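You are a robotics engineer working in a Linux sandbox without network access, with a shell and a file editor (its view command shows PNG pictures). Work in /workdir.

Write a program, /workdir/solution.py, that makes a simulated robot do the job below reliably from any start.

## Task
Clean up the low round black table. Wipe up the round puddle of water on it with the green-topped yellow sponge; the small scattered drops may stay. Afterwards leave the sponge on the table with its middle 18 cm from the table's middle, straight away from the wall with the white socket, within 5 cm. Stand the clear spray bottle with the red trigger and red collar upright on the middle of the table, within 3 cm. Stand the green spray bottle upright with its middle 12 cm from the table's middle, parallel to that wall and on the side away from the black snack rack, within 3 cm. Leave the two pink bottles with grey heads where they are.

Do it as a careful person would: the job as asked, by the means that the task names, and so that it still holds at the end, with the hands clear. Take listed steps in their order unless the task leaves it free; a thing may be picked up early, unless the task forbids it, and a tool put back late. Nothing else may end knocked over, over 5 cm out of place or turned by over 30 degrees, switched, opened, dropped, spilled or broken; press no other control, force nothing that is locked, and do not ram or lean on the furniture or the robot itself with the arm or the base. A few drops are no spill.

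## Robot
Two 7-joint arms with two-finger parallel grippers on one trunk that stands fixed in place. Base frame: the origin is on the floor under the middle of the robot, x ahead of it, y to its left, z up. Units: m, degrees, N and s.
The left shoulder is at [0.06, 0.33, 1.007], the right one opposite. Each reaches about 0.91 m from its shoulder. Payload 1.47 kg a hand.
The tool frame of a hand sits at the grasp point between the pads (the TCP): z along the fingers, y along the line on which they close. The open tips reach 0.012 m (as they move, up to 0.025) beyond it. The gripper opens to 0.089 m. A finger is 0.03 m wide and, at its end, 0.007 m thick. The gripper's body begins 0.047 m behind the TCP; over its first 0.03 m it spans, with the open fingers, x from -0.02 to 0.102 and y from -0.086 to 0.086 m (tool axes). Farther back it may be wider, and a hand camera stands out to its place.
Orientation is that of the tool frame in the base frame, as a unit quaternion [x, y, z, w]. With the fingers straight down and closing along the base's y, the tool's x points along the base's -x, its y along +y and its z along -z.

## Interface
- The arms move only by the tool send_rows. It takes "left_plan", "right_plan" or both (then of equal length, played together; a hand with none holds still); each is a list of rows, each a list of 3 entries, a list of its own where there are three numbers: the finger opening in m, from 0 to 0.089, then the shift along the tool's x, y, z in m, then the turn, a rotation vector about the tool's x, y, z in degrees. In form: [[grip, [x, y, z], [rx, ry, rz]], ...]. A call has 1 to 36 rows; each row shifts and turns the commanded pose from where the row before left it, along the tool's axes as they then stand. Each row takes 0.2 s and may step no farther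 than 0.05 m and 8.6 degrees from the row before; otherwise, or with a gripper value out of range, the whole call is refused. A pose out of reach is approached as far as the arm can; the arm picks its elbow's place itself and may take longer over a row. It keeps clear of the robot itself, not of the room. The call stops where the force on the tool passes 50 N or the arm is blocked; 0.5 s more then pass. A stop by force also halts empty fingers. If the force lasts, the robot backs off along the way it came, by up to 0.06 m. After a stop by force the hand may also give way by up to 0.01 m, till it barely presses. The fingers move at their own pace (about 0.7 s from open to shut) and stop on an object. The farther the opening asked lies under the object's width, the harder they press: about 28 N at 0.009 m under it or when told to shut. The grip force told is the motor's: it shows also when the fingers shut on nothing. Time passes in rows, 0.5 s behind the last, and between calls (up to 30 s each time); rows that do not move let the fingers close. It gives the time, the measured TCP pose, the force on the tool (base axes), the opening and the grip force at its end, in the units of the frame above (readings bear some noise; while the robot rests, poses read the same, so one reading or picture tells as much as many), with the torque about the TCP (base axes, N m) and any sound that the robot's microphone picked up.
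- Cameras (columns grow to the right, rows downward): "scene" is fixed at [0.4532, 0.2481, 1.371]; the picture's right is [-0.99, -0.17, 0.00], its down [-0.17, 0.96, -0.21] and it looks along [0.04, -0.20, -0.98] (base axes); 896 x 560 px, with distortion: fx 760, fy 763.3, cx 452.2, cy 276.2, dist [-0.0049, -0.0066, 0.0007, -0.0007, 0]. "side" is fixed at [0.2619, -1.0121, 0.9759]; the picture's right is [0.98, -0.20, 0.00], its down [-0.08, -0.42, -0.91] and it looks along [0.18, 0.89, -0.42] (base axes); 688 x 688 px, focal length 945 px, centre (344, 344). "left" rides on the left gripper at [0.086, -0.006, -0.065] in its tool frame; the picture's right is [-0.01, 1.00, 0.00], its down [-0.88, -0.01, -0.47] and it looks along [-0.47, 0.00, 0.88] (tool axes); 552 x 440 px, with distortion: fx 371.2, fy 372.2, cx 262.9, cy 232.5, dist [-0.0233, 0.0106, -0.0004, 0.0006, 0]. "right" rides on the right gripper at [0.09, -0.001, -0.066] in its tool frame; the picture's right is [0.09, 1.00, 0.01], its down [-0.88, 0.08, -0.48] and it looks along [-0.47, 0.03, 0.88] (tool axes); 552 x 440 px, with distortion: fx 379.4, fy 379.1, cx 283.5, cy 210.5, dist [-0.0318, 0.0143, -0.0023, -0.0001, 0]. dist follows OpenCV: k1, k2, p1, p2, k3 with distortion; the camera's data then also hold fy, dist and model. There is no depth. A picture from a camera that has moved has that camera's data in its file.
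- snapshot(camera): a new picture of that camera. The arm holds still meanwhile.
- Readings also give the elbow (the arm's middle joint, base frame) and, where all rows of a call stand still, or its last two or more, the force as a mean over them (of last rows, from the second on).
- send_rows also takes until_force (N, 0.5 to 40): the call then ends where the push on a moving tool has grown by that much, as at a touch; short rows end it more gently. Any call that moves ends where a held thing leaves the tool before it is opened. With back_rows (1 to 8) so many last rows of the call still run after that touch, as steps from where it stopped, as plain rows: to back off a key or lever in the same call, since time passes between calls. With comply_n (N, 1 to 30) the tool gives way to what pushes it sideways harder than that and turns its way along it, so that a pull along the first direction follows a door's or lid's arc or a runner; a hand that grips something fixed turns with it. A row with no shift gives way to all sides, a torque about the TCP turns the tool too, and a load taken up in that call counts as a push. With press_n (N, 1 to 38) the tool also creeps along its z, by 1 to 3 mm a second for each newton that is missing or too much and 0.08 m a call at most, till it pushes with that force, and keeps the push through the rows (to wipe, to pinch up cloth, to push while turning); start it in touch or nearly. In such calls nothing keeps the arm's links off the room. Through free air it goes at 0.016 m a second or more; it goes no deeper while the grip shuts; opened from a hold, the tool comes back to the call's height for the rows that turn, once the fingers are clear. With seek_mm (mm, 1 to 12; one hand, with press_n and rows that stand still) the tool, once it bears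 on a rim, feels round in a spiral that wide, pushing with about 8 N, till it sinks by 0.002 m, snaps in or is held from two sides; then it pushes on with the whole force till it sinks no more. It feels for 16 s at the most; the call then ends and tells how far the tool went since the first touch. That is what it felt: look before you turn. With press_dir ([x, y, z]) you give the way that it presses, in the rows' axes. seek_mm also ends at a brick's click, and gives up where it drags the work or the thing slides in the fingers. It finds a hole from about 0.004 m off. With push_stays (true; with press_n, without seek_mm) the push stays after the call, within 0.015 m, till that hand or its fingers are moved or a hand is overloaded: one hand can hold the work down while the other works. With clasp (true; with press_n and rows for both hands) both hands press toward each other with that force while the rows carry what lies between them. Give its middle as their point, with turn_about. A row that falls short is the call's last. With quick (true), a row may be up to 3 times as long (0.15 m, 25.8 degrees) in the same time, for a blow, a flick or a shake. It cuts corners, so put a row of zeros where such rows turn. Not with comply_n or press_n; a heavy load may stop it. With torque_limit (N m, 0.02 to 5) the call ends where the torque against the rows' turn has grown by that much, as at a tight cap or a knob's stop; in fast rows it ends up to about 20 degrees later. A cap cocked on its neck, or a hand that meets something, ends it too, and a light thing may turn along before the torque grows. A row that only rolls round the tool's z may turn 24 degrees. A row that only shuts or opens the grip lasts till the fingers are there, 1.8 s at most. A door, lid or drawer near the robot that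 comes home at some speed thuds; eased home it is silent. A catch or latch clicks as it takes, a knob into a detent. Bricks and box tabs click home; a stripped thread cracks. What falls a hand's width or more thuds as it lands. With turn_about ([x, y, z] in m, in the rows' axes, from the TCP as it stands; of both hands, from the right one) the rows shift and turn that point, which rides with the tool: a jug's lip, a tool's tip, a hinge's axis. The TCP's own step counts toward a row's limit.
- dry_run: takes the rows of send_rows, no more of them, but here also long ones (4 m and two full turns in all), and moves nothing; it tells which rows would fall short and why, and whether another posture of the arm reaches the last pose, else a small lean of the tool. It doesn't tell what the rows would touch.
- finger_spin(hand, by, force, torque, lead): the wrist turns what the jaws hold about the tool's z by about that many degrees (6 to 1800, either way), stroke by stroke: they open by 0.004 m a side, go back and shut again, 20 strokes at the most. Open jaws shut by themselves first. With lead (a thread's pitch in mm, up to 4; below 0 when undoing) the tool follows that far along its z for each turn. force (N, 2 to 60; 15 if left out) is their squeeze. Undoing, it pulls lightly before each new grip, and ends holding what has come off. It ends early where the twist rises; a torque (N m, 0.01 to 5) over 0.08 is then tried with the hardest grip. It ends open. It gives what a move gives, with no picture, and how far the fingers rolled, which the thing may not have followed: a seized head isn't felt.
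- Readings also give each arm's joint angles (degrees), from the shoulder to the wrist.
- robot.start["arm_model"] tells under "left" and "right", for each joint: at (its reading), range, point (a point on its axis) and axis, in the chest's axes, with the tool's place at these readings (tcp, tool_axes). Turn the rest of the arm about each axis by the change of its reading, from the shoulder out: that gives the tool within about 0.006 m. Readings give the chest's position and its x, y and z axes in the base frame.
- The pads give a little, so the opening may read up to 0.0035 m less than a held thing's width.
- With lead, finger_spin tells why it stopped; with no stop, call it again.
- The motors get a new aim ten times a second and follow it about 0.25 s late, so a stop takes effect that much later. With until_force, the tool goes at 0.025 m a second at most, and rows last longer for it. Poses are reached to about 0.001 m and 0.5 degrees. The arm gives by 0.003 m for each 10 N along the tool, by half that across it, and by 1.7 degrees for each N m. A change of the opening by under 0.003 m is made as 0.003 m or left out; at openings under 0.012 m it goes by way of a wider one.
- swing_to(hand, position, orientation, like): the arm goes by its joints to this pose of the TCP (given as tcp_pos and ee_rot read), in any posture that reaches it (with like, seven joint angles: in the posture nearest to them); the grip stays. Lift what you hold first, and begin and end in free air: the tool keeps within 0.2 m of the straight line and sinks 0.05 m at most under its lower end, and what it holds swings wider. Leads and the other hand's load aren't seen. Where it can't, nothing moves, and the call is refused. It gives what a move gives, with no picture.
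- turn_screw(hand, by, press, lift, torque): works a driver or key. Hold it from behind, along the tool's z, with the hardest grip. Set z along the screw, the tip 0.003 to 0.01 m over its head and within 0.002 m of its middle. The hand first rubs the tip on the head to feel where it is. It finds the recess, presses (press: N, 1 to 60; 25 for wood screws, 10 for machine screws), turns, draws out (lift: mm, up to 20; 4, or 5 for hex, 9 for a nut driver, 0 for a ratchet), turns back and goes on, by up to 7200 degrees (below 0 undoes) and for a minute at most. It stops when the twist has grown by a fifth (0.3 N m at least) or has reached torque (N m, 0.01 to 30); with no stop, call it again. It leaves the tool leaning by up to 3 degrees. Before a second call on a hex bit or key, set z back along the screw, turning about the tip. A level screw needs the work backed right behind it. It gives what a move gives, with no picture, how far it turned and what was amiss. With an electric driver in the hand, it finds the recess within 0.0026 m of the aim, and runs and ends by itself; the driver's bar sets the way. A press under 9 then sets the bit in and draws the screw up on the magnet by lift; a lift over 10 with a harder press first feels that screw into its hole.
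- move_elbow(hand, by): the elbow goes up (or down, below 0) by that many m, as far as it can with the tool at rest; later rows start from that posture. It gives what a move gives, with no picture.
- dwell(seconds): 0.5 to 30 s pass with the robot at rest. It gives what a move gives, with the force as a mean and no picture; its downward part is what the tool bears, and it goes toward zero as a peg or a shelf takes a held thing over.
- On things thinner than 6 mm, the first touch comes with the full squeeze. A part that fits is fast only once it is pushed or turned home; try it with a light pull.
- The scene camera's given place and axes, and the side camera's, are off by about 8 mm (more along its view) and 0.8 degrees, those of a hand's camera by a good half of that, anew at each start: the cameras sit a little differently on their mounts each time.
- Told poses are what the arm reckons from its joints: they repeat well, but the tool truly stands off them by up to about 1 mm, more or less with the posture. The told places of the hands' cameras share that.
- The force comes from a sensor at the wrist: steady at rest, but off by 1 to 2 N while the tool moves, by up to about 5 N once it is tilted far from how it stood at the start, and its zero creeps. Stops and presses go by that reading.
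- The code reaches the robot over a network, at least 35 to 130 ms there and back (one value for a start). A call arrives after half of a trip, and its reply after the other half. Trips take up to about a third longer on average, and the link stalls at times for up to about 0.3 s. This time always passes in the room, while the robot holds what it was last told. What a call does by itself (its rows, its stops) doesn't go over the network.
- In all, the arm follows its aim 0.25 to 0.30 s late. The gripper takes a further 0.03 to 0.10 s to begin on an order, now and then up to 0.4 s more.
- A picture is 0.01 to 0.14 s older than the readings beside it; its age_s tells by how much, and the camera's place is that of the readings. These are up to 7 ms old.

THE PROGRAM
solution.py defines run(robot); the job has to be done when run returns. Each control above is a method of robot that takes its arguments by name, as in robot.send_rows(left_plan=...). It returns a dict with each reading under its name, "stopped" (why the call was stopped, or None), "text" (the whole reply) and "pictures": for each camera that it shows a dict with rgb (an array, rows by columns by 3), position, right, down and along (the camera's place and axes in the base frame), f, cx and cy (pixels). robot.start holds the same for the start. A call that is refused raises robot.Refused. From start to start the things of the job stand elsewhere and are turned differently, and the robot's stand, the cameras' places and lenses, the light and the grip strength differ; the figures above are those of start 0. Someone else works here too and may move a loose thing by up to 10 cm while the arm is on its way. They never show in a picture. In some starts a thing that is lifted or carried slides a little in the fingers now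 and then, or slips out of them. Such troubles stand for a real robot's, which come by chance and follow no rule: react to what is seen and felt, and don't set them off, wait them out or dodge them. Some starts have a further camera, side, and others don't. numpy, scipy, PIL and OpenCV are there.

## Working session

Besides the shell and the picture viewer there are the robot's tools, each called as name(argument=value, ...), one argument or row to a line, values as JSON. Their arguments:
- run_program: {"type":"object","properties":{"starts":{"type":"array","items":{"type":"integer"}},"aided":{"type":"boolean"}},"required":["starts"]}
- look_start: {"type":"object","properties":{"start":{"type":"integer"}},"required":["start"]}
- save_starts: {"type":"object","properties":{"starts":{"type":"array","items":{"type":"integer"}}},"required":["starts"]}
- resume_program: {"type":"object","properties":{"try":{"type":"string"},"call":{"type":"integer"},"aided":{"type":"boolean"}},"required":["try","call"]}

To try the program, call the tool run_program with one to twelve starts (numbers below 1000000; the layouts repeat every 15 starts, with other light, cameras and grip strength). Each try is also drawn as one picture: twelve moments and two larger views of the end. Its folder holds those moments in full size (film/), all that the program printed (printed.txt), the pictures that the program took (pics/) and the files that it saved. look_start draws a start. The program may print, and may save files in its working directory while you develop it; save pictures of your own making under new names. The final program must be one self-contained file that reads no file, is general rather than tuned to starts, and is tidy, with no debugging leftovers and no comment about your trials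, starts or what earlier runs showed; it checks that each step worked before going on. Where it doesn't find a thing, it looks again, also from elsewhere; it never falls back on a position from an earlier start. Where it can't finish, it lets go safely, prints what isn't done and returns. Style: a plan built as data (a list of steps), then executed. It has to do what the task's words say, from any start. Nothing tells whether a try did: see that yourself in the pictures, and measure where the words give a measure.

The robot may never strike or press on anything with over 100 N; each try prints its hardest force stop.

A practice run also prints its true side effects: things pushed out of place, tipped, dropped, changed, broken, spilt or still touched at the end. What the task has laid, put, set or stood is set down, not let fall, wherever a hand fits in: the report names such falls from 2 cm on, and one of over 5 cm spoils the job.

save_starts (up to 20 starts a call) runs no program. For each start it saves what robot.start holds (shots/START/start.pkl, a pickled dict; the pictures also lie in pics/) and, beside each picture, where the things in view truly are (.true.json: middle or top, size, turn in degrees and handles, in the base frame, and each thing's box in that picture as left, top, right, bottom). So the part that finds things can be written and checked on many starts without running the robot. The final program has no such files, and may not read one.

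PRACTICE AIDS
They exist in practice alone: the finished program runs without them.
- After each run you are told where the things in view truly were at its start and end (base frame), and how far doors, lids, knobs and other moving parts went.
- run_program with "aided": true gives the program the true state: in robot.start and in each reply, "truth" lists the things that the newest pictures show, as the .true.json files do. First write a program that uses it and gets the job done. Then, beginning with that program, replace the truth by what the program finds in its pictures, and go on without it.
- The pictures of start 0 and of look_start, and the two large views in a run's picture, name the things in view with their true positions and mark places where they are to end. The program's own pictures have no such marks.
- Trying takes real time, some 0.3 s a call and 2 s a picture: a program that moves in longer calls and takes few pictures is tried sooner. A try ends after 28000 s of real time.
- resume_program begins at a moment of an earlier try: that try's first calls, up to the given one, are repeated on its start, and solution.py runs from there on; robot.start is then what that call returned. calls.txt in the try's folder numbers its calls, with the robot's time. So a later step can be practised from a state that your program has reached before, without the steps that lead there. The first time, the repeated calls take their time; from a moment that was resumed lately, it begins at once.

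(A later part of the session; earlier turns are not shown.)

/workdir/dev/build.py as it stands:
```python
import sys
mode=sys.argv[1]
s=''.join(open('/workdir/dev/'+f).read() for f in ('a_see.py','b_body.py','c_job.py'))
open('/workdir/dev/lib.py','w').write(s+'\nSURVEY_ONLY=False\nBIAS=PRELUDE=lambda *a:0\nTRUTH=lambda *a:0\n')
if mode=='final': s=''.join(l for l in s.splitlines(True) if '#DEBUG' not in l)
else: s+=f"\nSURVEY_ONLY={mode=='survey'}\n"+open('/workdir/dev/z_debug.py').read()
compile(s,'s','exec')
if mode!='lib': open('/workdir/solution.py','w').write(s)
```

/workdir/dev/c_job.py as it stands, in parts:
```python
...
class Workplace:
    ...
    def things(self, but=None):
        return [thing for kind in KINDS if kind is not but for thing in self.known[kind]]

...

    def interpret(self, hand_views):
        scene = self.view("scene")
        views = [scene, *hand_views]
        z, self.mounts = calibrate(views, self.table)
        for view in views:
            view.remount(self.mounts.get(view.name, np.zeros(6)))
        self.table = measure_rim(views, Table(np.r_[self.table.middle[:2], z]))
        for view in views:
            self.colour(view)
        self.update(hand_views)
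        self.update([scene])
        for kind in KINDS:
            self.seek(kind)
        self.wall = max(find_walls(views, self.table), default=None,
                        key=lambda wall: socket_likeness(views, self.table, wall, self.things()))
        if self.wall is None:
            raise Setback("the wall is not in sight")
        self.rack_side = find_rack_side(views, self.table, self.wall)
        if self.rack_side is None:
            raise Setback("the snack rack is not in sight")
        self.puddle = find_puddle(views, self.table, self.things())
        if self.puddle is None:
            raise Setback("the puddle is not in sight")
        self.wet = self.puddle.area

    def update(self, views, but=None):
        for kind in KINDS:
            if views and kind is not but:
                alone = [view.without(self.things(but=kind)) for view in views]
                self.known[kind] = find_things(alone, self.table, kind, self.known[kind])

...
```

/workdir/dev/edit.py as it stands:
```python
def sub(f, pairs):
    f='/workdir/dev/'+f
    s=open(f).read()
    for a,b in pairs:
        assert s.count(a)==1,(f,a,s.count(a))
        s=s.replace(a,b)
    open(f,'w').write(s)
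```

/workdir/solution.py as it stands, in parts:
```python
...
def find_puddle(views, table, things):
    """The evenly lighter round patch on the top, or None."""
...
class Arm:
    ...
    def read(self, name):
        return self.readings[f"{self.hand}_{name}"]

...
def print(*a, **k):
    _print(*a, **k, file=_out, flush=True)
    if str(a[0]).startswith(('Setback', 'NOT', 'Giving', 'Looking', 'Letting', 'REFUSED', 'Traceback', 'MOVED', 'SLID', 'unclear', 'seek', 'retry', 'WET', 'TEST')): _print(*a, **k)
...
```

View /workdir/runs/012_start150160/film.png

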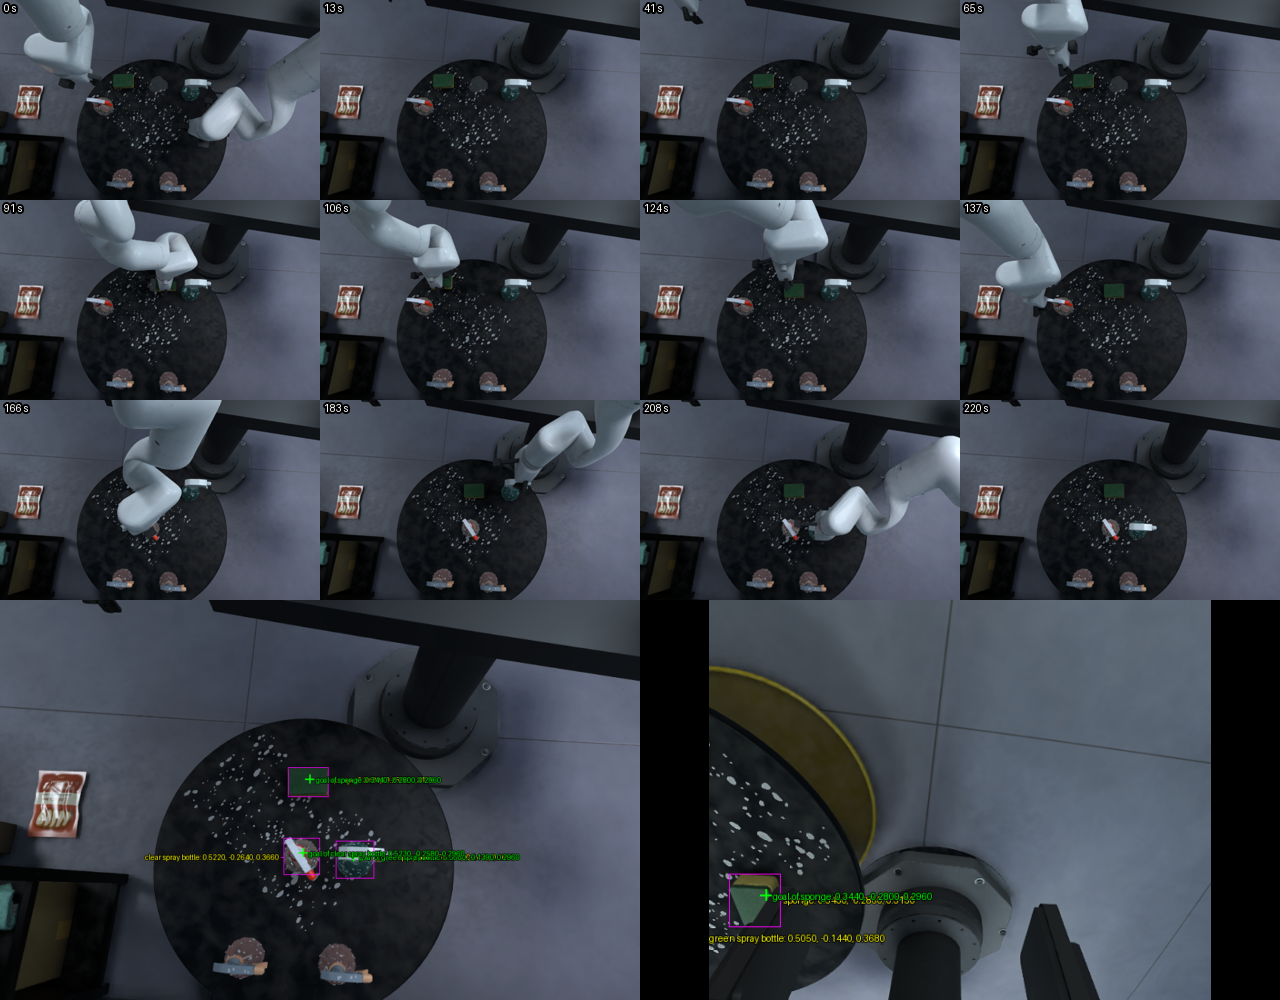

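```bash
cd /workdir/dev && python3 - <<'E'
from edit import sub
sub('c_job.py',[
('''        self.update(hand_views)
        self.update([scene])
''','''        self.update(hand_views)
        earlier = self.things()  # a thing may have been moved since the hands' pictures
        self.update([scene])
'''),
('find_puddle(views, self.table, self.things())','find_puddle(views, self.table, earlier + self.things())'),
('''    def interpret(self, hand_views):
''','''    def interpret(self, hand_views):
        """Work out what stands where from the hands' pictures and a new one of the scene."""
'''),
])
E
python3 build.py final; awk 'length>100 {print FILENAME": "FNR": "length}' ../solution.py
python3 - <<'E'
import ast,re,collections
src=open('/workdir/solution.py').read(); t=ast.parse(src)
loads=collections.Counter(n.id for n in ast.walk(t) if isinstance(n,ast.Name) and isinstance(n.ctx,ast.Load))
attrs=collections.Counter(n.attr for n in ast.walk(t) if isinstance(n,ast.Attribute) and isinstance(n.ctx,ast.Load))
import builtins
defined=set(dir(builtins))
for n in ast.walk(t):
    if isinstance(n,(ast.FunctionDef,ast.ClassDef)):
        defined.add(n.name)
        if not loads[n.name] and not attrs[n.name] and not n.name.startswith('__'): print('unused def',n.name)
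    if isinstance(n,ast.alias):
        defined.add(n.asname or n.name)
        if not loads[n.asname or n.name]: print('unused import',n.name)
    if isinstance(n,ast.arg): defined.add(n.arg)
    if isinstance(n,ast.Name) and isinstance(n.ctx,ast.Store):
        defined.add(n.id)
        if not loads[n.id] and n.id!='_': print('unused name',n.id)
    if isinstance(n,ast.Attribute) and isinstance(n.ctx,ast.Store) and not attrs[n.attr]: print('unused attr',n.attr)
    if isinstance(n,ast.FunctionDef):
        L={m.id for m in ast.walk(n) if isinstance(m,ast.Name) and isinstance(m.ctx,ast.Load)}
        S={m.id for m in ast.walk(n) if isinstance(m,ast.Name) and isinstance(m.ctx,ast.Store)}|{a.arg for a in n.args.args}
        if S-L-{'_','self'}: print(n.name,'unused',S-L-{'_','self'})
print('undefined',set(loads)-defined); print(re.findall(r'(?i).*(?:debug|truth|trial|start \d).*',src))
E
sed -n '/    def pick/,/    def free_spots/p' ../solution.py
```

```text
holds unused {'handler'}
unused name scale
unused name twist
unused name title
unused name tool
unused name press
unused name title
unused name within
unused name from_wall
unused name from_rack
undefined {'setback'}
[]
    def pick(self, kind, spots, strokes=IN_PLACE):
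        """Take hold of a thing so that it can reach a spot; False if no hand can do that."""
        place = self.place
        if self.has(kind):
            return True
        self.put_down()
        thing = place.locate(kind)
        place.stand_by()
        choice = self.choose_grasp(thing, spots, strokes)
        if choice is None:
            return False
        grip, pose = choice
        grip.arm.opening = kind.opening
        grip.arm.move(place.way_over(grip.arm, pose))
        self.close_in(grip)
        self.lift()
        return True

    def close_in(self, grip):
        """Go down on the thing, looking on the way whether it is still there, and grip it."""
        place, arm, thing = self.place, grip.arm, grip.thing
        kind = thing.kind
        moved = Setback(f"the {kind.name} is no longer where it was seen")
        for height, pace in ((0.06, {"step": 0.025}), (0.0, {"step": 0.005, "until_force": 6})):
            place.update([place.view("scene"), place.view(arm.hand)])
            seen = next(iter(place.known[kind]), None)
            if seen is None or apart(seen.foot, thing.foot) > 0.012:
                raise moved
            turn = wrap(seen.yaw - grip.twist - arm.yaw, 180)
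            if abs(turn) > 12:
                raise moved
            pose = grip.pose(seen.foot, arm.yaw + turn)
            if self.awkwardness(grip, [pose], loaded=False) == np.inf:
                raise Setback(f"there is no room for the hand at the {kind.name}")
            arm.move([at_height(pose, arm.pose[2]), raised(pose, height)], **pace)
        _, last = fit([place.view(arm.hand)], seen, NUDGES[:3])
        if apart(last.foot, seen.foot) > 0.012:
            raise moved
        arm.set_opening(kind.grip_width + 0.004, gently=True)
        arm.set_opening(kind.squeeze * seen.scale)
        self.grip = grip.closed()
        self.feel_grip()

    def feel_grip(self):
        arm, kind = self.grip.arm, self.grip.thing.kind
        misfit = abs(arm.read("gripper_width") / kind.grip_width - 1)
        if misfit > 0.4 or arm.read("grip_force") < 2.5:
            raise Setback(f"the {kind.name} is not between the fingers")

    def check_grip(self):
        self.feel_grip()
        self.place.known[self.grip.thing.kind] = [self.grip.carried(self.grip.arm.pose)]

    def lift(self):
        arm = self.grip.arm
        arm.move([raised(arm.pose, CARRY_HEIGHT)], step=0.008)
        self.check_grip()

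    def carry(self, spots, strokes=IN_PLACE):
        """Bring the held thing over the best of the spots; gives the poses there, or None."""
        grip, arm = self.grip, self.grip.arm
        self.place.update([self.place.view("scene")], but=grip.thing.kind)
        for _, poses in sorted(self.endings(grip, arm.pose, spots, strokes), key=COST)[:15]:
            route = self.route(grip, arm.pose, poses[0])
            if route and arm.can_follow(route + poses):
                arm.move(route, step=0.015, turn=5)
                self.check_grip()
                return poses
        return None

    def touch_down(self):
        """Lower the held thing gently till the table stops it twice at one height."""
        arm = self.grip.arm
        lowest = at_height(arm.pose, self.place.table.middle[2] + self.grip.offset[2] - 0.012)
        for _ in range(6):
            before = arm.pose[2]
            stopped = arm.go([lowest], step=0.002, until_force=2.5)
            self.feel_grip()
            if stopped and before - arm.pose[2] < 0.0015:
                return
        raise Setback(f"the table is not felt under the {self.grip.thing.kind.name}")

    def let_go(self):
        """Open the fingers and draw the hand straight up."""
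        grip, self.grip = self.grip, None
        arm, thing = grip.arm, grip.carried(grip.arm.pose)
        foot = np.r_[thing.foot[:2], self.place.table.middle[2]]
        self.place.known[thing.kind] = [replace(thing, foot=foot)]
        arm.set_opening(thing.kind.grip_width + 0.008)
        arm.set_opening(thing.kind.opening)
        arm.move([raised(arm.pose, 0.05)], step=0.0125)
        arm.move(self.place.way_over(arm, arm.pose)[:1])
        self.place.update([self.place.view("scene"), self.place.view(arm.hand)])

    def put_down(self):
        """Set down whatever is held, where it is."""
        if self.grip:
            try:
                self.feel_grip()
                self.touch_down()
            except Setback as setback:
                print(f"Letting go: {setback}.")
            self.let_go()

    def bring(self, kind, spots):
        """Set a thing down on one of the spots; False if there is no way to."""
        if self.pick(kind, spots) and self.carry(spots):
            self.put_down()
            return True
        return False

    def free_spots(self, kind, cost_of):
```

run_program(
  starts=[300002,311014,322026,333037,344049,355061,366072,377083,388094,399098,410116,421135],
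)

```text
start 300002: the program ran to its end; ended at 224 s after 128 calls; force stops 0; side effects: none; picture: runs/013_start300002/film.png
truly, at the start (base frame, m): sponge middle [0.514, -0.109, 0.311]; round table top [0.563, 0.169, 0.294], turned -45.0 degrees; green spray bottle middle [0.298, 0.156, 0.365], turned -46.0 degrees; clear spray bottle middle [0.646, -0.07, 0.364], turned -42.0 degrees; pink bottle's nozzle middle [0.611, 0.43, 0.471], turned to 90.0 degrees (shut 0.0, open 90.0); trigger middle [0.618, 0.423, 0.439], turned to -0.0 degrees (shut 0.0, open 20.0); pink-collared spray head middle [0.645, 0.397, 0.392], turned -45.0 degrees; clear bottle's nozzle middle [0.606, -0.033, 0.471], turned to 90.0 degrees (shut 0.0, open 90.0); red-collared spray head middle [0.64, -0.065, 0.392], turned -42.0 degrees; trigger middle [0.613, -0.04, 0.439], turned to -0.0 degrees (shut 0.0, open 20.0); pink spray bottle middle [0.651, 0.391, 0.364], turned -45.0 degrees; hooded spray head middle [0.293, 0.162, 0.398], turned -46.0 degrees; green bottle's nozzle middle [0.256, 0.199, 0.477], turned to 90.0 degrees (shut 0.0, open 90.0); pink bottle's nozzle middle [0.754, 0.289, 0.471], turned to 90.0 degrees (shut 0.0, open 90.0); trigger middle [0.761, 0.282, 0.439], turned to -0.0 degrees (shut 0.0, open 20.0); pink-collared spray head middle [0.787, 0.256, 0.392], turned -45.0 degrees
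truly, at the end (base frame, m): sponge middle [0.437, 0.039, 0.311]; round table top [0.563, 0.169, 0.294], turned -45.0 degrees; green spray bottle middle [0.477, 0.25, 0.365], turned -45.0 degrees; clear spray bottle middle [0.561, 0.169, 0.364], turned 28.0 degrees; green bottle's nozzle middle [0.434, 0.293, 0.477], turned to 90.0 degrees (shut 0.0, open 90.0)
truly, parts that move: pink bottle's nozzle turns from 0 (shut) to 90 (open) degrees: 90 at the start, 90 to 90 on the way, 90 at the end; trigger turns from 0 (shut) to 20 (open) degrees: -0 at the start, -0 to -0 on the way, -0 at the end; clear bottle's nozzle turns from 0 (shut) to 90 (open) degrees: 90 at the start, 90 to 90 on the way, 90 at the end; trigger turns from 0 (shut) to 20 (open) degrees: -0 at the start, -0 to -0 on the way, -0 at the end; green bottle's nozzle turns from 0 (shut) to 90 (open) degrees: 90 at the start, 90 to 90 on the way, 90 at the end; pink bottle's nozzle turns from 0 (shut) to 90 (open) degrees: 90 at the start, 90 to 90 on the way, 90 at the end; trigger turns from 0 (shut) to 20 (open) degrees: -0 at the start, -0 to -0 on the way, -0 at the end; trigger turns from 0 (shut) to 20 (open) degrees: -0 at the start, -0 to -0 on the way, -0 at the end
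Done: wipe up the puddle with the sponge.
Done: leave the sponge 18 cm from the middle, away from the wall.
Done: stand the clear spray bottle on the middle.
Done: stand the green spray bottle 12 cm from the middle, away from the rack.

start 311014: the program ran to its end; ended at 406 s after 244 calls; force stops 0; side effects: none; picture: runs/013_start311014/film.png
truly, at the start (base frame, m): sponge middle [0.513, -0.164, 0.309]; round table top [0.559, 0.091, 0.293], turned -42.0 degrees; green spray bottle middle [0.304, 0.069, 0.364], turned -45.0 degrees; clear spray bottle middle [0.669, -0.135, 0.362], turned -39.0 degrees; pink bottle's nozzle middle [0.598, 0.353, 0.469], turned to 90.0 degrees (shut 0.0, open 90.0); trigger middle [0.605, 0.347, 0.438], turned to -0.0 degrees (shut 0.0, open 20.0); pink-collared spray head middle [0.632, 0.322, 0.391], turned -42.0 degrees; pink spray bottle middle [0.638, 0.316, 0.362], turned -42.0 degrees; hooded spray head middle [0.299, 0.074, 0.396], turned -45.0 degrees; pink bottle's nozzle middle [0.745, 0.218, 0.469], turned to 90.0 degrees (shut 0.0, open 90.0); green bottle's nozzle middle [0.262, 0.112, 0.476], turned to 90.0 degrees (shut 0.0, open 90.0); trigger middle [0.269, 0.105, 0.441], turned to -0.0 degrees (shut 0.0, open 20.0); clear bottle's nozzle middle [0.627, -0.101, 0.469], turned to 90.0 degrees (shut 0.0, open 90.0); trigger middle [0.752, 0.212, 0.438], turned to -0.0 degrees (shut 0.0, open 20.0); trigger middle [0.634, -0.107, 0.438], turned to -0.0 degrees (shut 0.0, open 20.0); red-collared spray head middle [0.663, -0.13, 0.391], turned -39.0 degrees
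truly, at the end (base frame, m): sponge middle [0.438, -0.046, 0.309]; round table top [0.559, 0.091, 0.293], turned -42.0 degrees; green spray bottle middle [0.464, 0.167, 0.364], turned -46.0 degrees; clear spray bottle middle [0.557, 0.092, 0.362], turned 6.0 degrees; pink bottle's nozzle middle [0.598, 0.353, 0.469], turned to 90.0 degrees (shut 0.0, open 90.0); green bottle's nozzle middle [0.422, 0.21, 0.476], turned to 90.0 degrees (shut 0.0, open 90.0); trigger middle [0.605, 0.347, 0.438], turned to -0.0 degrees (shut 0.0, open 20.0)
truly, parts that move: pink bottle's nozzle turns from 0 (shut) to 90 (open) degrees: 90 at the start, 90 to 90 on the way, 90 at the end; trigger turns from 0 (shut) to 20 (open) degrees: -0 at the start, -0 to -0 on the way, -0 at the end; pink bottle's nozzle turns from 0 (shut) to 90 (open) degrees: 90 at the start, 90 to 90 on the way, 90 at the end; green bottle's nozzle turns from 0 (shut) to 90 (open) degrees: 90 at the start, 90 to 90 on the way, 90 at the end; trigger turns from 0 (shut) to 20 (open) degrees: -0 at the start, -0 to -0 on the way, -0 at the end; clear bottle's nozzle turns from 0 (shut) to 90 (open) degrees: 90 at the start, 90 to 90 on the way, 90 at the end; trigger turns from 0 (shut) to 20 (open) degrees: -0 at the start, -0 to -0 on the way, -0 at the end; trigger turns from 0 (shut) to 20 (open) degrees: -0 at the start, -0 to -0 on the way, -0 at the end
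Setback in 'wipe up the puddle with the sponge': the wiped spot cannot be seen.
Setback in 'wipe up the puddle with the sponge': the wiped spot cannot be seen.
Done: wipe up the puddle with the sponge.
Done: leave the sponge 18 cm from the middle, away from the wall.
Done: stand the clear spray bottle on the middle.
Done: stand the green spray bottle 12 cm from the middle, away from the rack.

start 322026: the program ran to its end; ended at 213 s after 185 calls; force stops 0; side effects: none; picture: runs/013_start322026/film.png
truly, at the start (base frame, m): sponge middle [0.294, -0.484, 0.321]; round table top [0.497, -0.319, 0.305], turned -84.0 degrees; green spray bottle middle [0.297, -0.146, 0.376], turned -89.0 degrees; clear spray bottle middle [0.423, -0.565, 0.374], turned -86.0 degrees; green bottle's nozzle middle [0.296, -0.086, 0.488], turned to 90.0 degrees (shut 0.0, open 90.0); hooded spray head middle [0.297, -0.139, 0.408], turned -89.0 degrees; trigger middle [0.296, -0.096, 0.453], turned to -0.0 degrees (shut 0.0, open 20.0); pink bottle's nozzle middle [0.701, -0.149, 0.482], turned to 90.0 degrees (shut 0.0, open 90.0); trigger middle [0.702, -0.159, 0.45], turned to -0.0 degrees (shut 0.0, open 20.0); pink-collared spray head middle [0.705, -0.196, 0.403], turned -84.0 degrees; red-collared spray head middle [0.423, -0.557, 0.403], turned -86.0 degrees; clear bottle's nozzle middle [0.419, -0.51, 0.482], turned to 90.0 degrees (shut 0.0, open 90.0); trigger middle [0.42, -0.519, 0.45], turned to -0.0 degrees (shut 0.0, open 20.0); pink spray bottle middle [0.706, -0.204, 0.374], turned -84.0 degrees; pink bottle's nozzle middle [0.721, -0.348, 0.482], turned to 90.0 degrees (shut 0.0, open 90.0); pink-collared spray head middle [0.725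, -0.395, 0.403], turned -84.0 degrees
truly, at the end (base frame, m): sponge middle [0.318, -0.338, 0.321]; round table top [0.497, -0.319, 0.305], turned -84.0 degrees; green spray bottle middle [0.483, -0.197, 0.376], turned -69.0 degrees; clear spray bottle middle [0.496, -0.321, 0.374], turned -131.0 degrees
truly, parts that move: green bottle's nozzle turns from 0 (shut) to 90 (open) degrees: 90 at the start, 90 to 90 on the way, 90 at the end; trigger turns from 0 (shut) to 20 (open) degrees: -0 at the start, -0 to -0 on the way, -0 at the end; pink bottle's nozzle turns from 0 (shut) to 90 (open) degrees: 90 at the start, 90 to 90 on the way, 90 at the end; trigger turns from 0 (shut) to 20 (open) degrees: -0 at the start, -0 to -0 on the way, -0 at the end; clear bottle's nozzle turns from 0 (shut) to 90 (open) degrees: 90 at the start, 90 to 90 on the way, 90 at the end; trigger turns from 0 (shut) to 20 (open) degrees: -0 at the start, -0 to -0 on the way, -0 at the end; pink bottle's nozzle turns from 0 (shut) to 90 (open) degrees: 90 at the start, 90 to 90 on the way, 90 at the end; pink bottle's nozzle turns from 0 (shut) to 90 (open) degrees: 90 at the start, 90 to 90 on the way, 90 at the end
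Done: wipe up the puddle with the sponge.
Done: leave the sponge 18 cm from the middle, away from the wall.
Done: stand the clear spray bottle on the middle.
Done: stand the green spray bottle 12 cm from the middle, away from the rack.

start 333037: the program ran to its end; ended at 221 s after 127 calls; force stops 0; side effects: none; picture: runs/013_start333037/film.png
truly, at the start (base frame, m): sponge middle [0.407, -0.155, 0.313]; round table top [0.619, 0.018, 0.297], turned -84.0 degrees; green spray bottle middle [0.422, 0.192, 0.368], turned -80.0 degrees; clear spray bottle middle [0.54, -0.222, 0.367], turned -84.0 degrees; red-collared spray head middle [0.539, -0.214, 0.395], turned -84.0 degrees; clear bottle's nozzle middle [0.534, -0.167, 0.474], turned to 90.0 degrees (shut 0.0, open 90.0); trigger middle [0.535, -0.177, 0.442], turned to -0.0 degrees (shut 0.0, open 20.0); green bottle's nozzle middle [0.412, 0.251, 0.48], turned to 90.0 degrees (shut 0.0, open 90.0); hooded spray head middle [0.421, 0.199, 0.401], turned -80.0 degrees; trigger middle [0.413, 0.241, 0.446], turned to -0.0 degrees (shut 0.0, open 20.0); pink bottle's nozzle middle [0.823, 0.187, 0.474], turned to 90.0 degrees (shut 0.0, open 90.0); trigger middle [0.824, 0.178, 0.442], turned to -0.0 degrees (shut 0.0, open 20.0); pink-collared spray head middle [0.828, 0.141, 0.395], turned -84.0 degrees; pink-collared spray head middle [0.847, -0.058, 0.395], turned -84.0 degrees; pink bottle's nozzle middle [0.843, -0.012, 0.474], turned to 90.0 degrees (shut 0.0, open 90.0); trigger middle [0.843, -0.021, 0.442], turned to -0.0 degrees (shut 0.0, open 20.0)
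truly, at the end (base frame, m): sponge middle [0.436, 0.009, 0.313]; round table top [0.619, 0.018, 0.297], turned -84.0 degrees; green spray bottle middle [0.614, 0.137, 0.368], turned -80.0 degrees; clear spray bottle middle [0.617, 0.019, 0.367], turned 16.0 degrees; green bottle's nozzle middle [0.604, 0.196, 0.48], turned to 90.0 degrees (shut 0.0, open 90.0); trigger middle [0.606, 0.186, 0.446], turned to -0.0 degrees (shut 0.0, open 20.0)
truly, parts that move: clear bottle's nozzle turns from 0 (shut) to 90 (open) degrees: 90 at the start, 90 to 90 on the way, 90 at the end; trigger turns from 0 (shut) to 20 (open) degrees: -0 at the start, -0 to -0 on the way, -0 at the end; green bottle's nozzle turns from 0 (shut) to 90 (open) degrees: 90 at the start, 90 to 90 on the way, 90 at the end; trigger turns from 0 (shut) to 20 (open) degrees: -0 at the start, -0 to -0 on the way, -0 at the end; pink bottle's nozzle turns from 0 (shut) to 90 (open) degrees: 90 at the start, 90 to 90 on the way, 90 at the end; trigger turns from 0 (shut) to 20 (open) degrees: -0 at the start, -0 to -0 on the way, -0 at the end; pink bottle's nozzle turns from 0 (shut) to 90 (open) degrees: 90 at the start, 90 to 90 on the way, 90 at the end; trigger turns from 0 (shut) to 20 (open) degrees: -0 at the start, -0 to -0 on the way, -0 at the end
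Done: wipe up the puddle with the sponge.
Done: leave the sponge 18 cm from the middle, away from the wall.
Done: stand the clear spray bottle on the middle.
Done: stand the green spray bottle 12 cm from the middle, away from the rack.

start 344049: the program ran to its end; ended at 225 s after 131 calls; force stops 0; side effects: none; picture: runs/013_start344049/film.png
truly, at the start (base frame, m): sponge middle [0.424, -0.164, 0.309]; round table top [0.514, 0.083, 0.292], turned -50.0 degrees; green spray bottle middle [0.26, 0.092, 0.363], turned -56.0 degrees; clear spray bottle middle [0.583, -0.142, 0.362], turned -51.0 degrees; red-collared spray head middle [0.577, -0.135, 0.391], turned -51.0 degrees; clear bottle's nozzle middle [0.548, -0.099, 0.469], turned to 90.0 degrees (shut 0.0, open 90.0); trigger middle [0.554, -0.106, 0.438], turned to -0.0 degrees (shut 0.0, open 20.0); pink bottle's nozzle middle [0.588, 0.337, 0.469], turned to 90.0 degrees (shut 0.0, open 90.0); pink-collared spray head middle [0.618, 0.301, 0.391], turned -50.0 degrees; hooded spray head middle [0.256, 0.098, 0.396], turned -56.0 degrees; trigger middle [0.595, 0.329, 0.438], turned to -0.0 degrees (shut 0.0, open 20.0); green bottle's nozzle middle [0.227, 0.142, 0.476], turned to 90.0 degrees (shut 0.0, open 90.0); trigger middle [0.233, 0.134, 0.441], turned to -0.0 degrees (shut 0.0, open 20.0); pink bottle's nozzle middle [0.716, 0.183, 0.469], turned to 90.0 degrees (shut 0.0, open 90.0); trigger middle [0.722, 0.175, 0.438], turned to -0.0 degrees (shut 0.0, open 20.0); pink spray bottle middle [0.624, 0.294, 0.362], turned -50.0 degrees
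truly, at the end (base frame, m): sponge middle [0.37, -0.03, 0.309]; round table top [0.514, 0.083, 0.292], turned -50.0 degrees; green spray bottle middle [0.437, 0.175, 0.363], turned -56.0 degrees; clear spray bottle middle [0.511, 0.08, 0.362], turned -6.0 degrees; green bottle's nozzle middle [0.404, 0.224, 0.476], turned to 90.0 degrees (shut 0.0, open 90.0); pink bottle's nozzle middle [0.588, 0.337, 0.469], turned to 90.0 degrees (shut 0.0, open 90.0); trigger middle [0.409, 0.216, 0.441], turned to -0.0 degrees (shut 0.0, open 20.0)
truly, parts that move: clear bottle's nozzle turns from 0 (shut) to 90 (open) degrees: 90 at the start, 90 to 90 on the way, 90 at the end; trigger turns from 0 (shut) to 20 (open) degrees: -0 at the start, -0 to -0 on the way, -0 at the end; pink bottle's nozzle turns from 0 (shut) to 90 (open) degrees: 90 at the start, 90 to 90 on the way, 90 at the end; trigger turns from 0 (shut) to 20 (open) degrees: -0 at the start, -0 to -0 on the way, -0 at the end; green bottle's nozzle turns from 0 (shut) to 90 (open) degrees: 90 at the start, 90 to 90 on the way, 90 at the end; trigger turns from 0 (shut) to 20 (open) degrees: -0 at the start, -0 to -0 on the way, -0 at the end; pink bottle's nozzle turns from 0 (shut) to 90 (open) degrees: 90 at the start, 90 to 90 on the way, 90 at the end; trigger turns from 0 (shut) to 20 (open) degrees: -0 at the start, -0 to -0 on the way, -0 at the end
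Setback in 'stand the green spray bottle 12 cm from the middle, away from the rack': the left arm did not get there: stopped in row 10 (left hand): the arm was blocked (arm near the robot's body); the commanded pose is now the measured one.
Done: wipe up the puddle with the sponge.
Done: leave the sponge 18 cm from the middle, away from the wall.
Done: stand the clear spray bottle on the middle.
Done: stand the green spray bottle 12 cm from the middle, away from the rack.

start 355061: the program ran to its end; ended at 219 s after 119 calls; force stops 0; side effects: none; picture: runs/013_start355061/film.png
truly, at the start (base frame, m): sponge middle [0.495, -0.164, 0.315]; round table top [0.56, 0.108, 0.299], turned -45.0 degrees; green spray bottle middle [0.303, 0.1, 0.37], turned -45.0 degrees; clear spray bottle middle [0.656, -0.118, 0.368], turned -41.0 degrees; clear bottle's nozzle middle [0.614, -0.082, 0.476], turned to 90.0 degrees (shut 0.0, open 90.0); pink bottle's nozzle middle [0.612, 0.368, 0.476], turned to 90.0 degrees (shut 0.0, open 90.0); trigger middle [0.621, -0.088, 0.444], turned to -0.0 degrees (shut 0.0, open 20.0); red-collared spray head middle [0.65, -0.112, 0.397], turned -41.0 degrees; pink-collared spray head middle [0.645, 0.334, 0.397], turned -45.0 degrees; trigger middle [0.619, 0.361, 0.444], turned to -0.0 degrees (shut 0.0, open 20.0); pink bottle's nozzle middle [0.753, 0.225, 0.476], turned to 90.0 degrees (shut 0.0, open 90.0); pink spray bottle middle [0.651, 0.328, 0.368], turned -45.0 degrees; hooded spray head middle [0.298, 0.105, 0.402], turned -45.0 degrees; green bottle's nozzle middle [0.261, 0.142, 0.482], turned to 90.0 degrees (shut 0.0, open 90.0); trigger middle [0.759, 0.218, 0.444], turned to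 -0.0 degrees (shut 0.0, open 20.0); trigger middle [0.268, 0.135, 0.447], turned to -0.0 degrees (shut 0.0, open 20.0)
truly, at the end (base frame, m): sponge middle [0.436, -0.023, 0.315]; round table top [0.56, 0.108, 0.299], turned -45.0 degrees; green spray bottle middle [0.471, 0.19, 0.37], turned -45.0 degrees; clear spray bottle middle [0.558, 0.107, 0.368], turned 30.0 degrees; green bottle's nozzle middle [0.429, 0.232, 0.482], turned to 90.0 degrees (shut 0.0, open 90.0); pink bottle's nozzle middle [0.612, 0.368, 0.476], turned to 90.0 degrees (shut 0.0, open 90.0); trigger middle [0.436, 0.225, 0.447], turned to -0.0 degrees (shut 0.0, open 20.0)
truly, parts that move: clear bottle's nozzle turns from 0 (shut) to 90 (open) degrees: 90 at the start, 90 to 90 on the way, 90 at the end; pink bottle's nozzle turns from 0 (shut) to 90 (open) degrees: 90 at the start, 90 to 90 on the way, 90 at the end; trigger turns from 0 (shut) to 20 (open) degrees: -0 at the start, -0 to -0 on the way, -0 at the end; trigger turns from 0 (shut) to 20 (open) degrees: -0 at the start, -0 to -0 on the way, -0 at the end; pink bottle's nozzle turns from 0 (shut) to 90 (open) degrees: 90 at the start, 90 to 90 on the way, 90 at the end; green bottle's nozzle turns from 0 (shut) to 90 (open) degrees: 90 at the start, 90 to 90 on the way, 90 at the end; trigger turns from 0 (shut) to 20 (open) degrees: -0 at the start, -0 to -0 on the way, -0 at the end; trigger turns from 0 (shut) to 20 (open) degrees: -0 at the start, -0 to -0 on the way, -0 at the end
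Done: wipe up the puddle with the sponge.
Done: leave the sponge 18 cm from the middle, away from the wall.
Done: stand the clear spray bottle on the middle.
Done: stand the green spray bottle 12 cm from the middle, away from the rack.

start 366072: the program ran to its end; ended at 223 s after 134 calls; force stops 0; side effects: none; picture: runs/013_start366072/film.png
truly, at the start (base frame, m): sponge middle [0.504, -0.194, 0.321]; round table top [0.584, 0.078, 0.305], turned -49.0 degrees; green spray bottle middle [0.33, 0.088, 0.376], turned -50.0 degrees; clear spray bottle middle [0.656, -0.171, 0.375], turned -43.0 degrees; red-collared spray head middle [0.65, -0.165, 0.403], turned -43.0 degrees; clear bottle's nozzle middle [0.616, -0.133, 0.482], turned to 90.0 degrees (shut 0.0, open 90.0); trigger middle [0.623, -0.139, 0.45], turned to -0.0 degrees (shut 0.0, open 20.0); pink bottle's nozzle middle [0.652, 0.335, 0.482], turned to 90.0 degrees (shut 0.0, open 90.0); pink-collared spray head middle [0.682, 0.299, 0.403], turned -49.0 degrees; trigger middle [0.658, 0.327, 0.45], turned to -0.0 degrees (shut 0.0, open 20.0); hooded spray head middle [0.325, 0.094, 0.409], turned -50.0 degrees; pink spray bottle middle [0.688, 0.293, 0.375], turned -49.0 degrees; green bottle's nozzle middle [0.291, 0.134, 0.488], turned to 90.0 degrees (shut 0.0, open 90.0); pink bottle's nozzle middle [0.783, 0.184, 0.482], turned to 90.0 degrees (shut 0.0, open 90.0); trigger middle [0.298, 0.126, 0.454], turned to -0.0 degrees (shut 0.0, open 20.0); trigger middle [0.789, 0.177, 0.45], turned to -0.0 degrees (shut 0.0, open 20.0)
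truly, at the end (base frame, m): sponge middle [0.452, -0.049, 0.321]; round table top [0.584, 0.078, 0.305], turned -49.0 degrees; green spray bottle middle [0.5, 0.164, 0.376], turned -48.0 degrees; clear spray bottle middle [0.584, 0.074, 0.375], turned 27.0 degrees; green bottle's nozzle middle [0.46, 0.209, 0.488], turned to 90.0 degrees (shut 0.0, open 90.0); pink bottle's nozzle middle [0.652, 0.335, 0.482], turned to 90.0 degrees (shut 0.0, open 90.0); trigger middle [0.466, 0.201, 0.454], turned to -0.0 degrees (shut 0.0, open 20.0); trigger middle [0.658, 0.327, 0.45], turned to -0.0 degrees (shut 0.0, open 20.0)
truly, parts that move: clear bottle's nozzle turns from 0 (shut) to 90 (open) degrees: 90 at the start, 90 to 90 on the way, 90 at the end; trigger turns from 0 (shut) to 20 (open) degrees: -0 at the start, -0 to -0 on the way, -0 at the end; pink bottle's nozzle turns from 0 (shut) to 90 (open) degrees: 90 at the start, 90 to 90 on the way, 90 at the end; trigger turns from 0 (shut) to 20 (open) degrees: -0 at the start, -0 to -0 on the way, -0 at the end; green bottle's nozzle turns from 0 (shut) to 90 (open) degrees: 90 at the start, 90 to 90 on the way, 90 at the end; pink bottle's nozzle turns from 0 (shut) to 90 (open) degrees: 90 at the start, 90 to 90 on the way, 90 at the end; trigger turns from 0 (shut) to 20 (open) degrees: -0 at the start, -0 to -0 on the way, -0 at the end; trigger turns from 0 (shut) to 20 (open) degrees: -0 at the start, -0 to -0 on the way, -0 at the end
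Done: wipe up the puddle with the sponge.
Done: leave the sponge 18 cm from the middle, away from the wall.
Done: stand the clear spray bottle on the middle.
Done: stand the green spray bottle 12 cm from the middle, away from the rack.

start 377083: the program ran to its end; ended at 241 s after 140 calls; force stops 0; side effects: none; picture: runs/013_start377083/film.png
truly, at the start (base frame, m): sponge middle [0.503, -0.15, 0.321]; round table top [0.57, 0.104, 0.305], turned -46.0 degrees; green spray bottle middle [0.299, 0.104, 0.376], turned -41.0 degrees; clear spray bottle middle [0.659, -0.139, 0.374], turned -48.0 degrees; pink bottle's nozzle middle [0.624, 0.364, 0.482], turned to 90.0 degrees (shut 0.0, open 90.0); pink-collared spray head middle [0.657, 0.33, 0.403], turned -46.0 degrees; trigger middle [0.631, 0.357, 0.45], turned to -0.0 degrees (shut 0.0, open 20.0); clear bottle's nozzle middle [0.622, -0.098, 0.482], turned to 90.0 degrees (shut 0.0, open 90.0); red-collared spray head middle [0.654, -0.133, 0.403], turned -48.0 degrees; trigger middle [0.629, -0.105, 0.45], turned to -0.0 degrees (shut 0.0, open 20.0); pink bottle's nozzle middle [0.764, 0.22, 0.482], turned to 90.0 degrees (shut 0.0, open 90.0); pink spray bottle middle [0.663, 0.324, 0.374], turned -46.0 degrees; hooded spray head middle [0.294, 0.109, 0.409], turned -41.0 degrees; green bottle's nozzle middle [0.254, 0.143, 0.488], turned to 90.0 degrees (shut 0.0, open 90.0); trigger middle [0.77, 0.213, 0.45], turned to -0.0 degrees (shut 0.0, open 20.0); trigger middle [0.261, 0.137, 0.454], turned to -0.0 degrees (shut 0.0, open 20.0)
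truly, at the end (base frame, m): sponge middle [0.441, -0.023, 0.321]; round table top [0.57, 0.104, 0.305], turned -46.0 degrees; green spray bottle middle [0.485, 0.191, 0.376], turned -40.0 degrees; clear spray bottle middle [0.571, 0.105, 0.374], turned 22.0 degrees; green bottle's nozzle middle [0.439, 0.229, 0.488], turned to 90.0 degrees (shut 0.0, open 90.0); pink bottle's nozzle middle [0.624, 0.364, 0.482], turned to 90.0 degrees (shut 0.0, open 90.0)
truly, parts that move: pink bottle's nozzle turns from 0 (shut) to 90 (open) degrees: 90 at the start, 90 to 90 on the way, 90 at the end; trigger turns from 0 (shut) to 20 (open) degrees: -0 at the start, -0 to -0 on the way, -0 at the end; clear bottle's nozzle turns from 0 (shut) to 90 (open) degrees: 90 at the start, 90 to 90 on the way, 90 at the end; trigger turns from 0 (shut) to 20 (open) degrees: -0 at the start, -0 to -0 on the way, -0 at the end; pink bottle's nozzle turns from 0 (shut) to 90 (open) degrees: 90 at the start, 90 to 90 on the way, 90 at the end; green bottle's nozzle turns from 0 (shut) to 90 (open) degrees: 90 at the start, 90 to 90 on the way, 90 at the end; trigger turns from 0 (shut) to 20 (open) degrees: -0 at the start, -0 to -0 on the way, -0 at the end; trigger turns from 0 (shut) to 20 (open) degrees: -0 at the start, -0 to -0 on the way, -0 at the end
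Done: wipe up the puddle with the sponge.
Done: leave the sponge 18 cm from the middle, away from the wall.
Done: stand the clear spray bottle on the middle.
Done: stand the green spray bottle 12 cm from the middle, away from the rack.

start 388094: the program ran to its end; ended at 221 s after 126 calls; force stops 0; side effects: none; picture: runs/013_start388094/film.png
truly, at the start (base frame, m): sponge middle [0.492, -0.137, 0.312]; round table top [0.555, 0.127, 0.295], turned -44.0 degrees; green spray bottle middle [0.293, 0.121, 0.366], turned -49.0 degrees; clear spray bottle middle [0.64, -0.106, 0.365], turned -44.0 degrees; red-collared spray head middle [0.634, -0.1, 0.393], turned -44.0 degrees; clear bottle's nozzle middle [0.6, -0.067, 0.472], turned to 90.0 degrees (shut 0.0, open 90.0); trigger middle [0.607, -0.074, 0.44], turned to -0.0 degrees (shut 0.0, open 20.0); pink bottle's nozzle middle [0.6, 0.388, 0.472], turned to 90.0 degrees (shut 0.0, open 90.0); green bottle's nozzle middle [0.253, 0.167, 0.478], turned to 90.0 degrees (shut 0.0, open 90.0); hooded spray head middle [0.288, 0.127, 0.399], turned -49.0 degrees; trigger middle [0.607, 0.381, 0.44], turned to -0.0 degrees (shut 0.0, open 20.0); pink-collared spray head middle [0.634, 0.355, 0.393], turned -44.0 degrees; trigger middle [0.26, 0.159, 0.444], turned to -0.0 degrees (shut 0.0, open 20.0); pink spray bottle middle [0.639, 0.35, 0.365], turned -44.0 degrees; pink bottle's nozzle middle [0.744, 0.249, 0.472], turned to 90.0 degrees (shut 0.0, open 90.0); trigger middle [0.751, 0.242, 0.44], turned to -0.0 degrees (shut 0.0, open 20.0)
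truly, at the end (base frame, m): sponge middle [0.431, -0.005, 0.312]; round table top [0.555, 0.127, 0.295], turned -44.0 degrees; green spray bottle middle [0.466, 0.21, 0.366], turned -50.0 degrees; clear spray bottle middle [0.554, 0.123, 0.365], turned 26.0 degrees; green bottle's nozzle middle [0.427, 0.256, 0.478], turned to 90.0 degrees (shut 0.0, open 90.0); pink bottle's nozzle middle [0.6, 0.388, 0.472], turned to 90.0 degrees (shut 0.0, open 90.0); trigger middle [0.434, 0.249, 0.444], turned to -0.0 degrees (shut 0.0, open 20.0); trigger middle [0.607, 0.381, 0.44], turned to -0.0 degrees (shut 0.0, open 20.0)
truly, parts that move: clear bottle's nozzle turns from 0 (shut) to 90 (open) degrees: 90 at the start, 90 to 90 on the way, 90 at the end; trigger turns from 0 (shut) to 20 (open) degrees: -0 at the start, -0 to -0 on the way, -0 at the end; pink bottle's nozzle turns from 0 (shut) to 90 (open) degrees: 90 at the start, 90 to 90 on the way, 90 at the end; green bottle's nozzle turns from 0 (shut) to 90 (open) degrees: 90 at the start, 90 to 90 on the way, 90 at the end; trigger turns from 0 (shut) to 20 (open) degrees: -0 at the start, -0 to -0 on the way, -0 at the end; trigger turns from 0 (shut) to 20 (open) degrees: -0 at the start, -0 to -0 on the way, -0 at the end; pink bottle's nozzle turns from 0 (shut) to 90 (open) degrees: 90 at the start, 90 to 90 on the way, 90 at the end; trigger turns from 0 (shut) to 20 (open) degrees: -0 at the start, -0 to -0 on the way, -0 at the end
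Done: wipe up the puddle with the sponge.
Done: leave the sponge 18 cm from the middle, away from the wall.
Done: stand the clear spray bottle on the middle.
Done: stand the green spray bottle 12 cm from the middle, away from the rack.

start 399098: the program ran to its end; ended at 220 s after 119 calls; force stops 0; side effects: none; picture: runs/013_start399098/film.png
truly, at the start (base frame, m): sponge middle [0.503, -0.174, 0.311]; round table top [0.549, 0.089, 0.295], turned -44.0 degrees; green spray bottle middle [0.29, 0.074, 0.366], turned -42.0 degrees; clear spray bottle middle [0.653, -0.135, 0.364], turned -42.0 degrees; pink-collared spray head middle [0.627, 0.318, 0.393], turned -44.0 degrees; pink bottle's nozzle middle [0.593, 0.35, 0.471], turned to 90.0 degrees (shut 0.0, open 90.0); pink bottle's nozzle middle [0.738, 0.212, 0.471], turned to 90.0 degrees (shut 0.0, open 90.0); trigger middle [0.6, 0.344, 0.44], turned to -0.0 degrees (shut 0.0, open 20.0); trigger middle [0.745, 0.205, 0.44], turned to -0.0 degrees (shut 0.0, open 20.0); pink-collared spray head middle [0.772, 0.18, 0.393], turned -44.0 degrees; red-collared spray head middle [0.647, -0.13, 0.393], turned -42.0 degrees; clear bottle's nozzle middle [0.612, -0.098, 0.471], turned to 90.0 degrees (shut 0.0, open 90.0); trigger middle [0.619, -0.105, 0.44], turned to -0.0 degrees (shut 0.0, open 20.0); pink spray bottle middle [0.633, 0.312, 0.364], turned -44.0 degrees; pink spray bottle middle [0.778, 0.174, 0.364], turned -44.0 degrees; hooded spray head middle [0.285, 0.079, 0.398], turned -42.0 degrees
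truly, at the end (base frame, m): sponge middle [0.422, -0.036, 0.311]; round table top [0.549, 0.089, 0.295], turned -44.0 degrees; green spray bottle middle [0.461, 0.175, 0.366], turned -42.0 degrees; clear spray bottle middle [0.55, 0.089, 0.364], turned 3.0 degrees; pink bottle's nozzle middle [0.593, 0.35, 0.471], turned to 90.0 degrees (shut 0.0, open 90.0); green bottle's nozzle middle [0.416, 0.214, 0.478], turned to 90.0 degrees (shut 0.0, open 90.0)
truly, parts that move: pink bottle's nozzle turns from 0 (shut) to 90 (open) degrees: 90 at the start, 90 to 90 on the way, 90 at the end; pink bottle's nozzle turns from 0 (shut) to 90 (open) degrees: 90 at the start, 90 to 90 on the way, 90 at the end; trigger turns from 0 (shut) to 20 (open) degrees: -0 at the start, -0 to -0 on the way, -0 at the end; trigger turns from 0 (shut) to 20 (open) degrees: -0 at the start, -0 to -0 on the way, -0 at the end; clear bottle's nozzle turns from 0 (shut) to 90 (open) degrees: 90 at the start, 90 to 90 on the way, 90 at the end; trigger turns from 0 (shut) to 20 (open) degrees: -0 at the start, -0 to -0 on the way, -0 at the end; trigger turns from 0 (shut) to 20 (open) degrees: -0 at the start, -0 to -0 on the way, -0 at the end; pink bottle's nozzle turns from 0 (shut) to 90 (open) degrees: 90 at the start, 90 to 90 on the way, 90 at the end
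Done: wipe up the puddle with the sponge.
Done: leave the sponge 18 cm from the middle, away from the wall.
Done: stand the clear spray bottle on the middle.
Done: stand the green spray bottle 12 cm from the middle, away from the rack.

start 410116: the program ran to its end; ended at 207 s after 118 calls; force stops 0; side effects: none; picture: runs/013_start410116/film.png
truly, at the start (base frame, m): sponge middle [0.527, -0.204, 0.308]; round table top [0.566, 0.062, 0.291], turned -38.0 degrees; green spray bottle middle [0.305, 0.032, 0.362], turned -43.0 degrees; clear spray bottle middle [0.691, -0.166, 0.361], turned -39.0 degrees; clear bottle's nozzle middle [0.649, -0.131, 0.468], turned to 90.0 degrees (shut 0.0, open 90.0); red-collared spray head middle [0.685, -0.16, 0.389], turned -39.0 degrees; pink-collared spray head middle [0.622, 0.297, 0.389], turned -38.0 degrees; trigger middle [0.656, -0.137, 0.436], turned to -0.0 degrees (shut 0.0, open 20.0); pink bottle's nozzle middle [0.585, 0.326, 0.468], turned to 90.0 degrees (shut 0.0, open 90.0); trigger middle [0.593, 0.32, 0.436], turned to -0.0 degrees (shut 0.0, open 20.0); pink bottle's nozzle middle [0.742, 0.202, 0.468], turned to 90.0 degrees (shut 0.0, open 90.0); trigger middle [0.75, 0.196, 0.436], turned to -0.0 degrees (shut 0.0, open 20.0); hooded spray head middle [0.3, 0.037, 0.395], turned -43.0 degrees; pink spray bottle middle [0.628, 0.292, 0.361], turned -38.0 degrees; pink-collared spray head middle [0.779, 0.173, 0.389], turned -38.0 degrees; green bottle's nozzle middle [0.261, 0.072, 0.474], turned to 90.0 degrees (shut 0.0, open 90.0)
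truly, at the end (base frame, m): sponge middle [0.453, -0.084, 0.308]; round table top [0.566, 0.062, 0.291], turned -38.0 degrees; green spray bottle middle [0.472, 0.13, 0.362], turned -42.0 degrees; clear spray bottle middle [0.565, 0.06, 0.361], turned 5.0 degrees; pink bottle's nozzle middle [0.585, 0.326, 0.468], turned to 90.0 degrees (shut 0.0, open 90.0); trigger middle [0.593, 0.32, 0.436], turned to -0.0 degrees (shut 0.0, open 20.0); green bottle's nozzle middle [0.428, 0.171, 0.474], turned to 90.0 degrees (shut 0.0, open 90.0); pink-collared spray head middle [0.622, 0.297, 0.389], turned -38.0 degrees; trigger middle [0.435, 0.164, 0.44], turned to -0.0 degrees (shut 0.0, open 20.0)
truly, parts that move: clear bottle's nozzle turns from 0 (shut) to 90 (open) degrees: 90 at the start, 90 to 90 on the way, 90 at the end; trigger turns from 0 (shut) to 20 (open) degrees: -0 at the start, -0 to -0 on the way, -0 at the end; pink bottle's nozzle turns from 0 (shut) to 90 (open) degrees: 90 at the start, 90 to 90 on the way, 90 at the end; trigger turns from 0 (shut) to 20 (open) degrees: -0 at the start, -0 to -0 on the way, -0 at the end; pink bottle's nozzle turns from 0 (shut) to 90 (open) degrees: 90 at the start, 90 to 90 on the way, 90 at the end; trigger turns from 0 (shut) to 20 (open) degrees: -0 at the start, -0 to -0 on the way, -0 at the end; green bottle's nozzle turns from 0 (shut) to 90 (open) degrees: 90 at the start, 90 to 90 on the way, 90 at the end; trigger turns from 0 (shut) to 20 (open) degrees: -0 at the start, -0 to -0 on the way, -0 at the end
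Done: wipe up the puddle with the sponge.
Done: leave the sponge 18 cm from the middle, away from the wall.
Done: stand the clear spray bottle on the middle.
Done: stand the green spray bottle 12 cm from the middle, away from the rack.

start 421135: the program ran to its end; ended at 217 s after 136 calls; force stops 0; side effects: none; picture: runs/013_start421135/film.png
truly, at the start (base frame, m): sponge middle [0.323, -0.442, 0.313]; round table top [0.524, -0.261, 0.297], turned -83.0 degrees; green spray bottle middle [0.317, -0.115, 0.368], turned -82.0 degrees; clear spray bottle middle [0.464, -0.499, 0.366], turned -88.0 degrees; clear bottle's nozzle middle [0.462, -0.444, 0.474], turned to 90.0 degrees (shut 0.0, open 90.0); red-collared spray head middle [0.464, -0.491, 0.395], turned -88.0 degrees; trigger middle [0.463, -0.453, 0.442], turned to -0.0 degrees (shut 0.0, open 20.0); green bottle's nozzle middle [0.309, -0.055, 0.48], turned to 90.0 degrees (shut 0.0, open 90.0); hooded spray head middle [0.316, -0.107, 0.4], turned -82.0 degrees; trigger middle [0.31, -0.065, 0.445], turned to -0.0 degrees (shut 0.0, open 20.0); pink bottle's nozzle middle [0.723, -0.086, 0.474], turned to 90.0 degrees (shut 0.0, open 90.0); trigger middle [0.724, -0.096, 0.442], turned to -0.0 degrees (shut 0.0, open 20.0); pink-collared spray head middle [0.729, -0.133, 0.395], turned -83.0 degrees; pink-collared spray head middle [0.754, -0.331, 0.395], turned -83.0 degrees; pink spray bottle middle [0.73, -0.141, 0.366], turned -83.0 degrees; pink bottle's nozzle middle [0.748, -0.285, 0.474], turned to 90.0 degrees (shut 0.0, open 90.0)
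truly, at the end (base frame, m): sponge middle [0.342, -0.282, 0.313]; round table top [0.524, -0.261, 0.297], turned -83.0 degrees; green spray bottle middle [0.507, -0.142, 0.368], turned -82.0 degrees; clear spray bottle middle [0.523, -0.262, 0.366], turned -134.0 degrees
truly, parts that move: clear bottle's nozzle turns from 0 (shut) to 90 (open) degrees: 90 at the start, 90 to 90 on the way, 90 at the end; trigger turns from 0 (shut) to 20 (open) degrees: -0 at the start, -0 to -0 on the way, -0 at the end; green bottle's nozzle turns from 0 (shut) to 90 (open) degrees: 90 at the start, 90 to 90 on the way, 90 at the end; trigger turns from 0 (shut) to 20 (open) degrees: -0 at the start, -0 to -0 on the way, -0 at the end; pink bottle's nozzle turns from 0 (shut) to 90 (open) degrees: 90 at the start, 90 to 90 on the way, 90 at the end; trigger turns from 0 (shut) to 20 (open) degrees: -0 at the start, -0 to -0 on the way, -0 at the end; pink bottle's nozzle turns from 0 (shut) to 90 (open) degrees: 90 at the start, 90 to 90 on the way, 90 at the end; trigger turns from 0 (shut) to 20 (open) degrees: -0 at the start, -0 to -0 on the way, -0 at the end
Done: wipe up the puddle with the sponge.
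Done: leave the sponge 18 cm from the middle, away from the wall.
Done: stand the clear spray bottle on the middle.
Done: stand the green spray bottle 12 cm from the middle, away from the rack.
```

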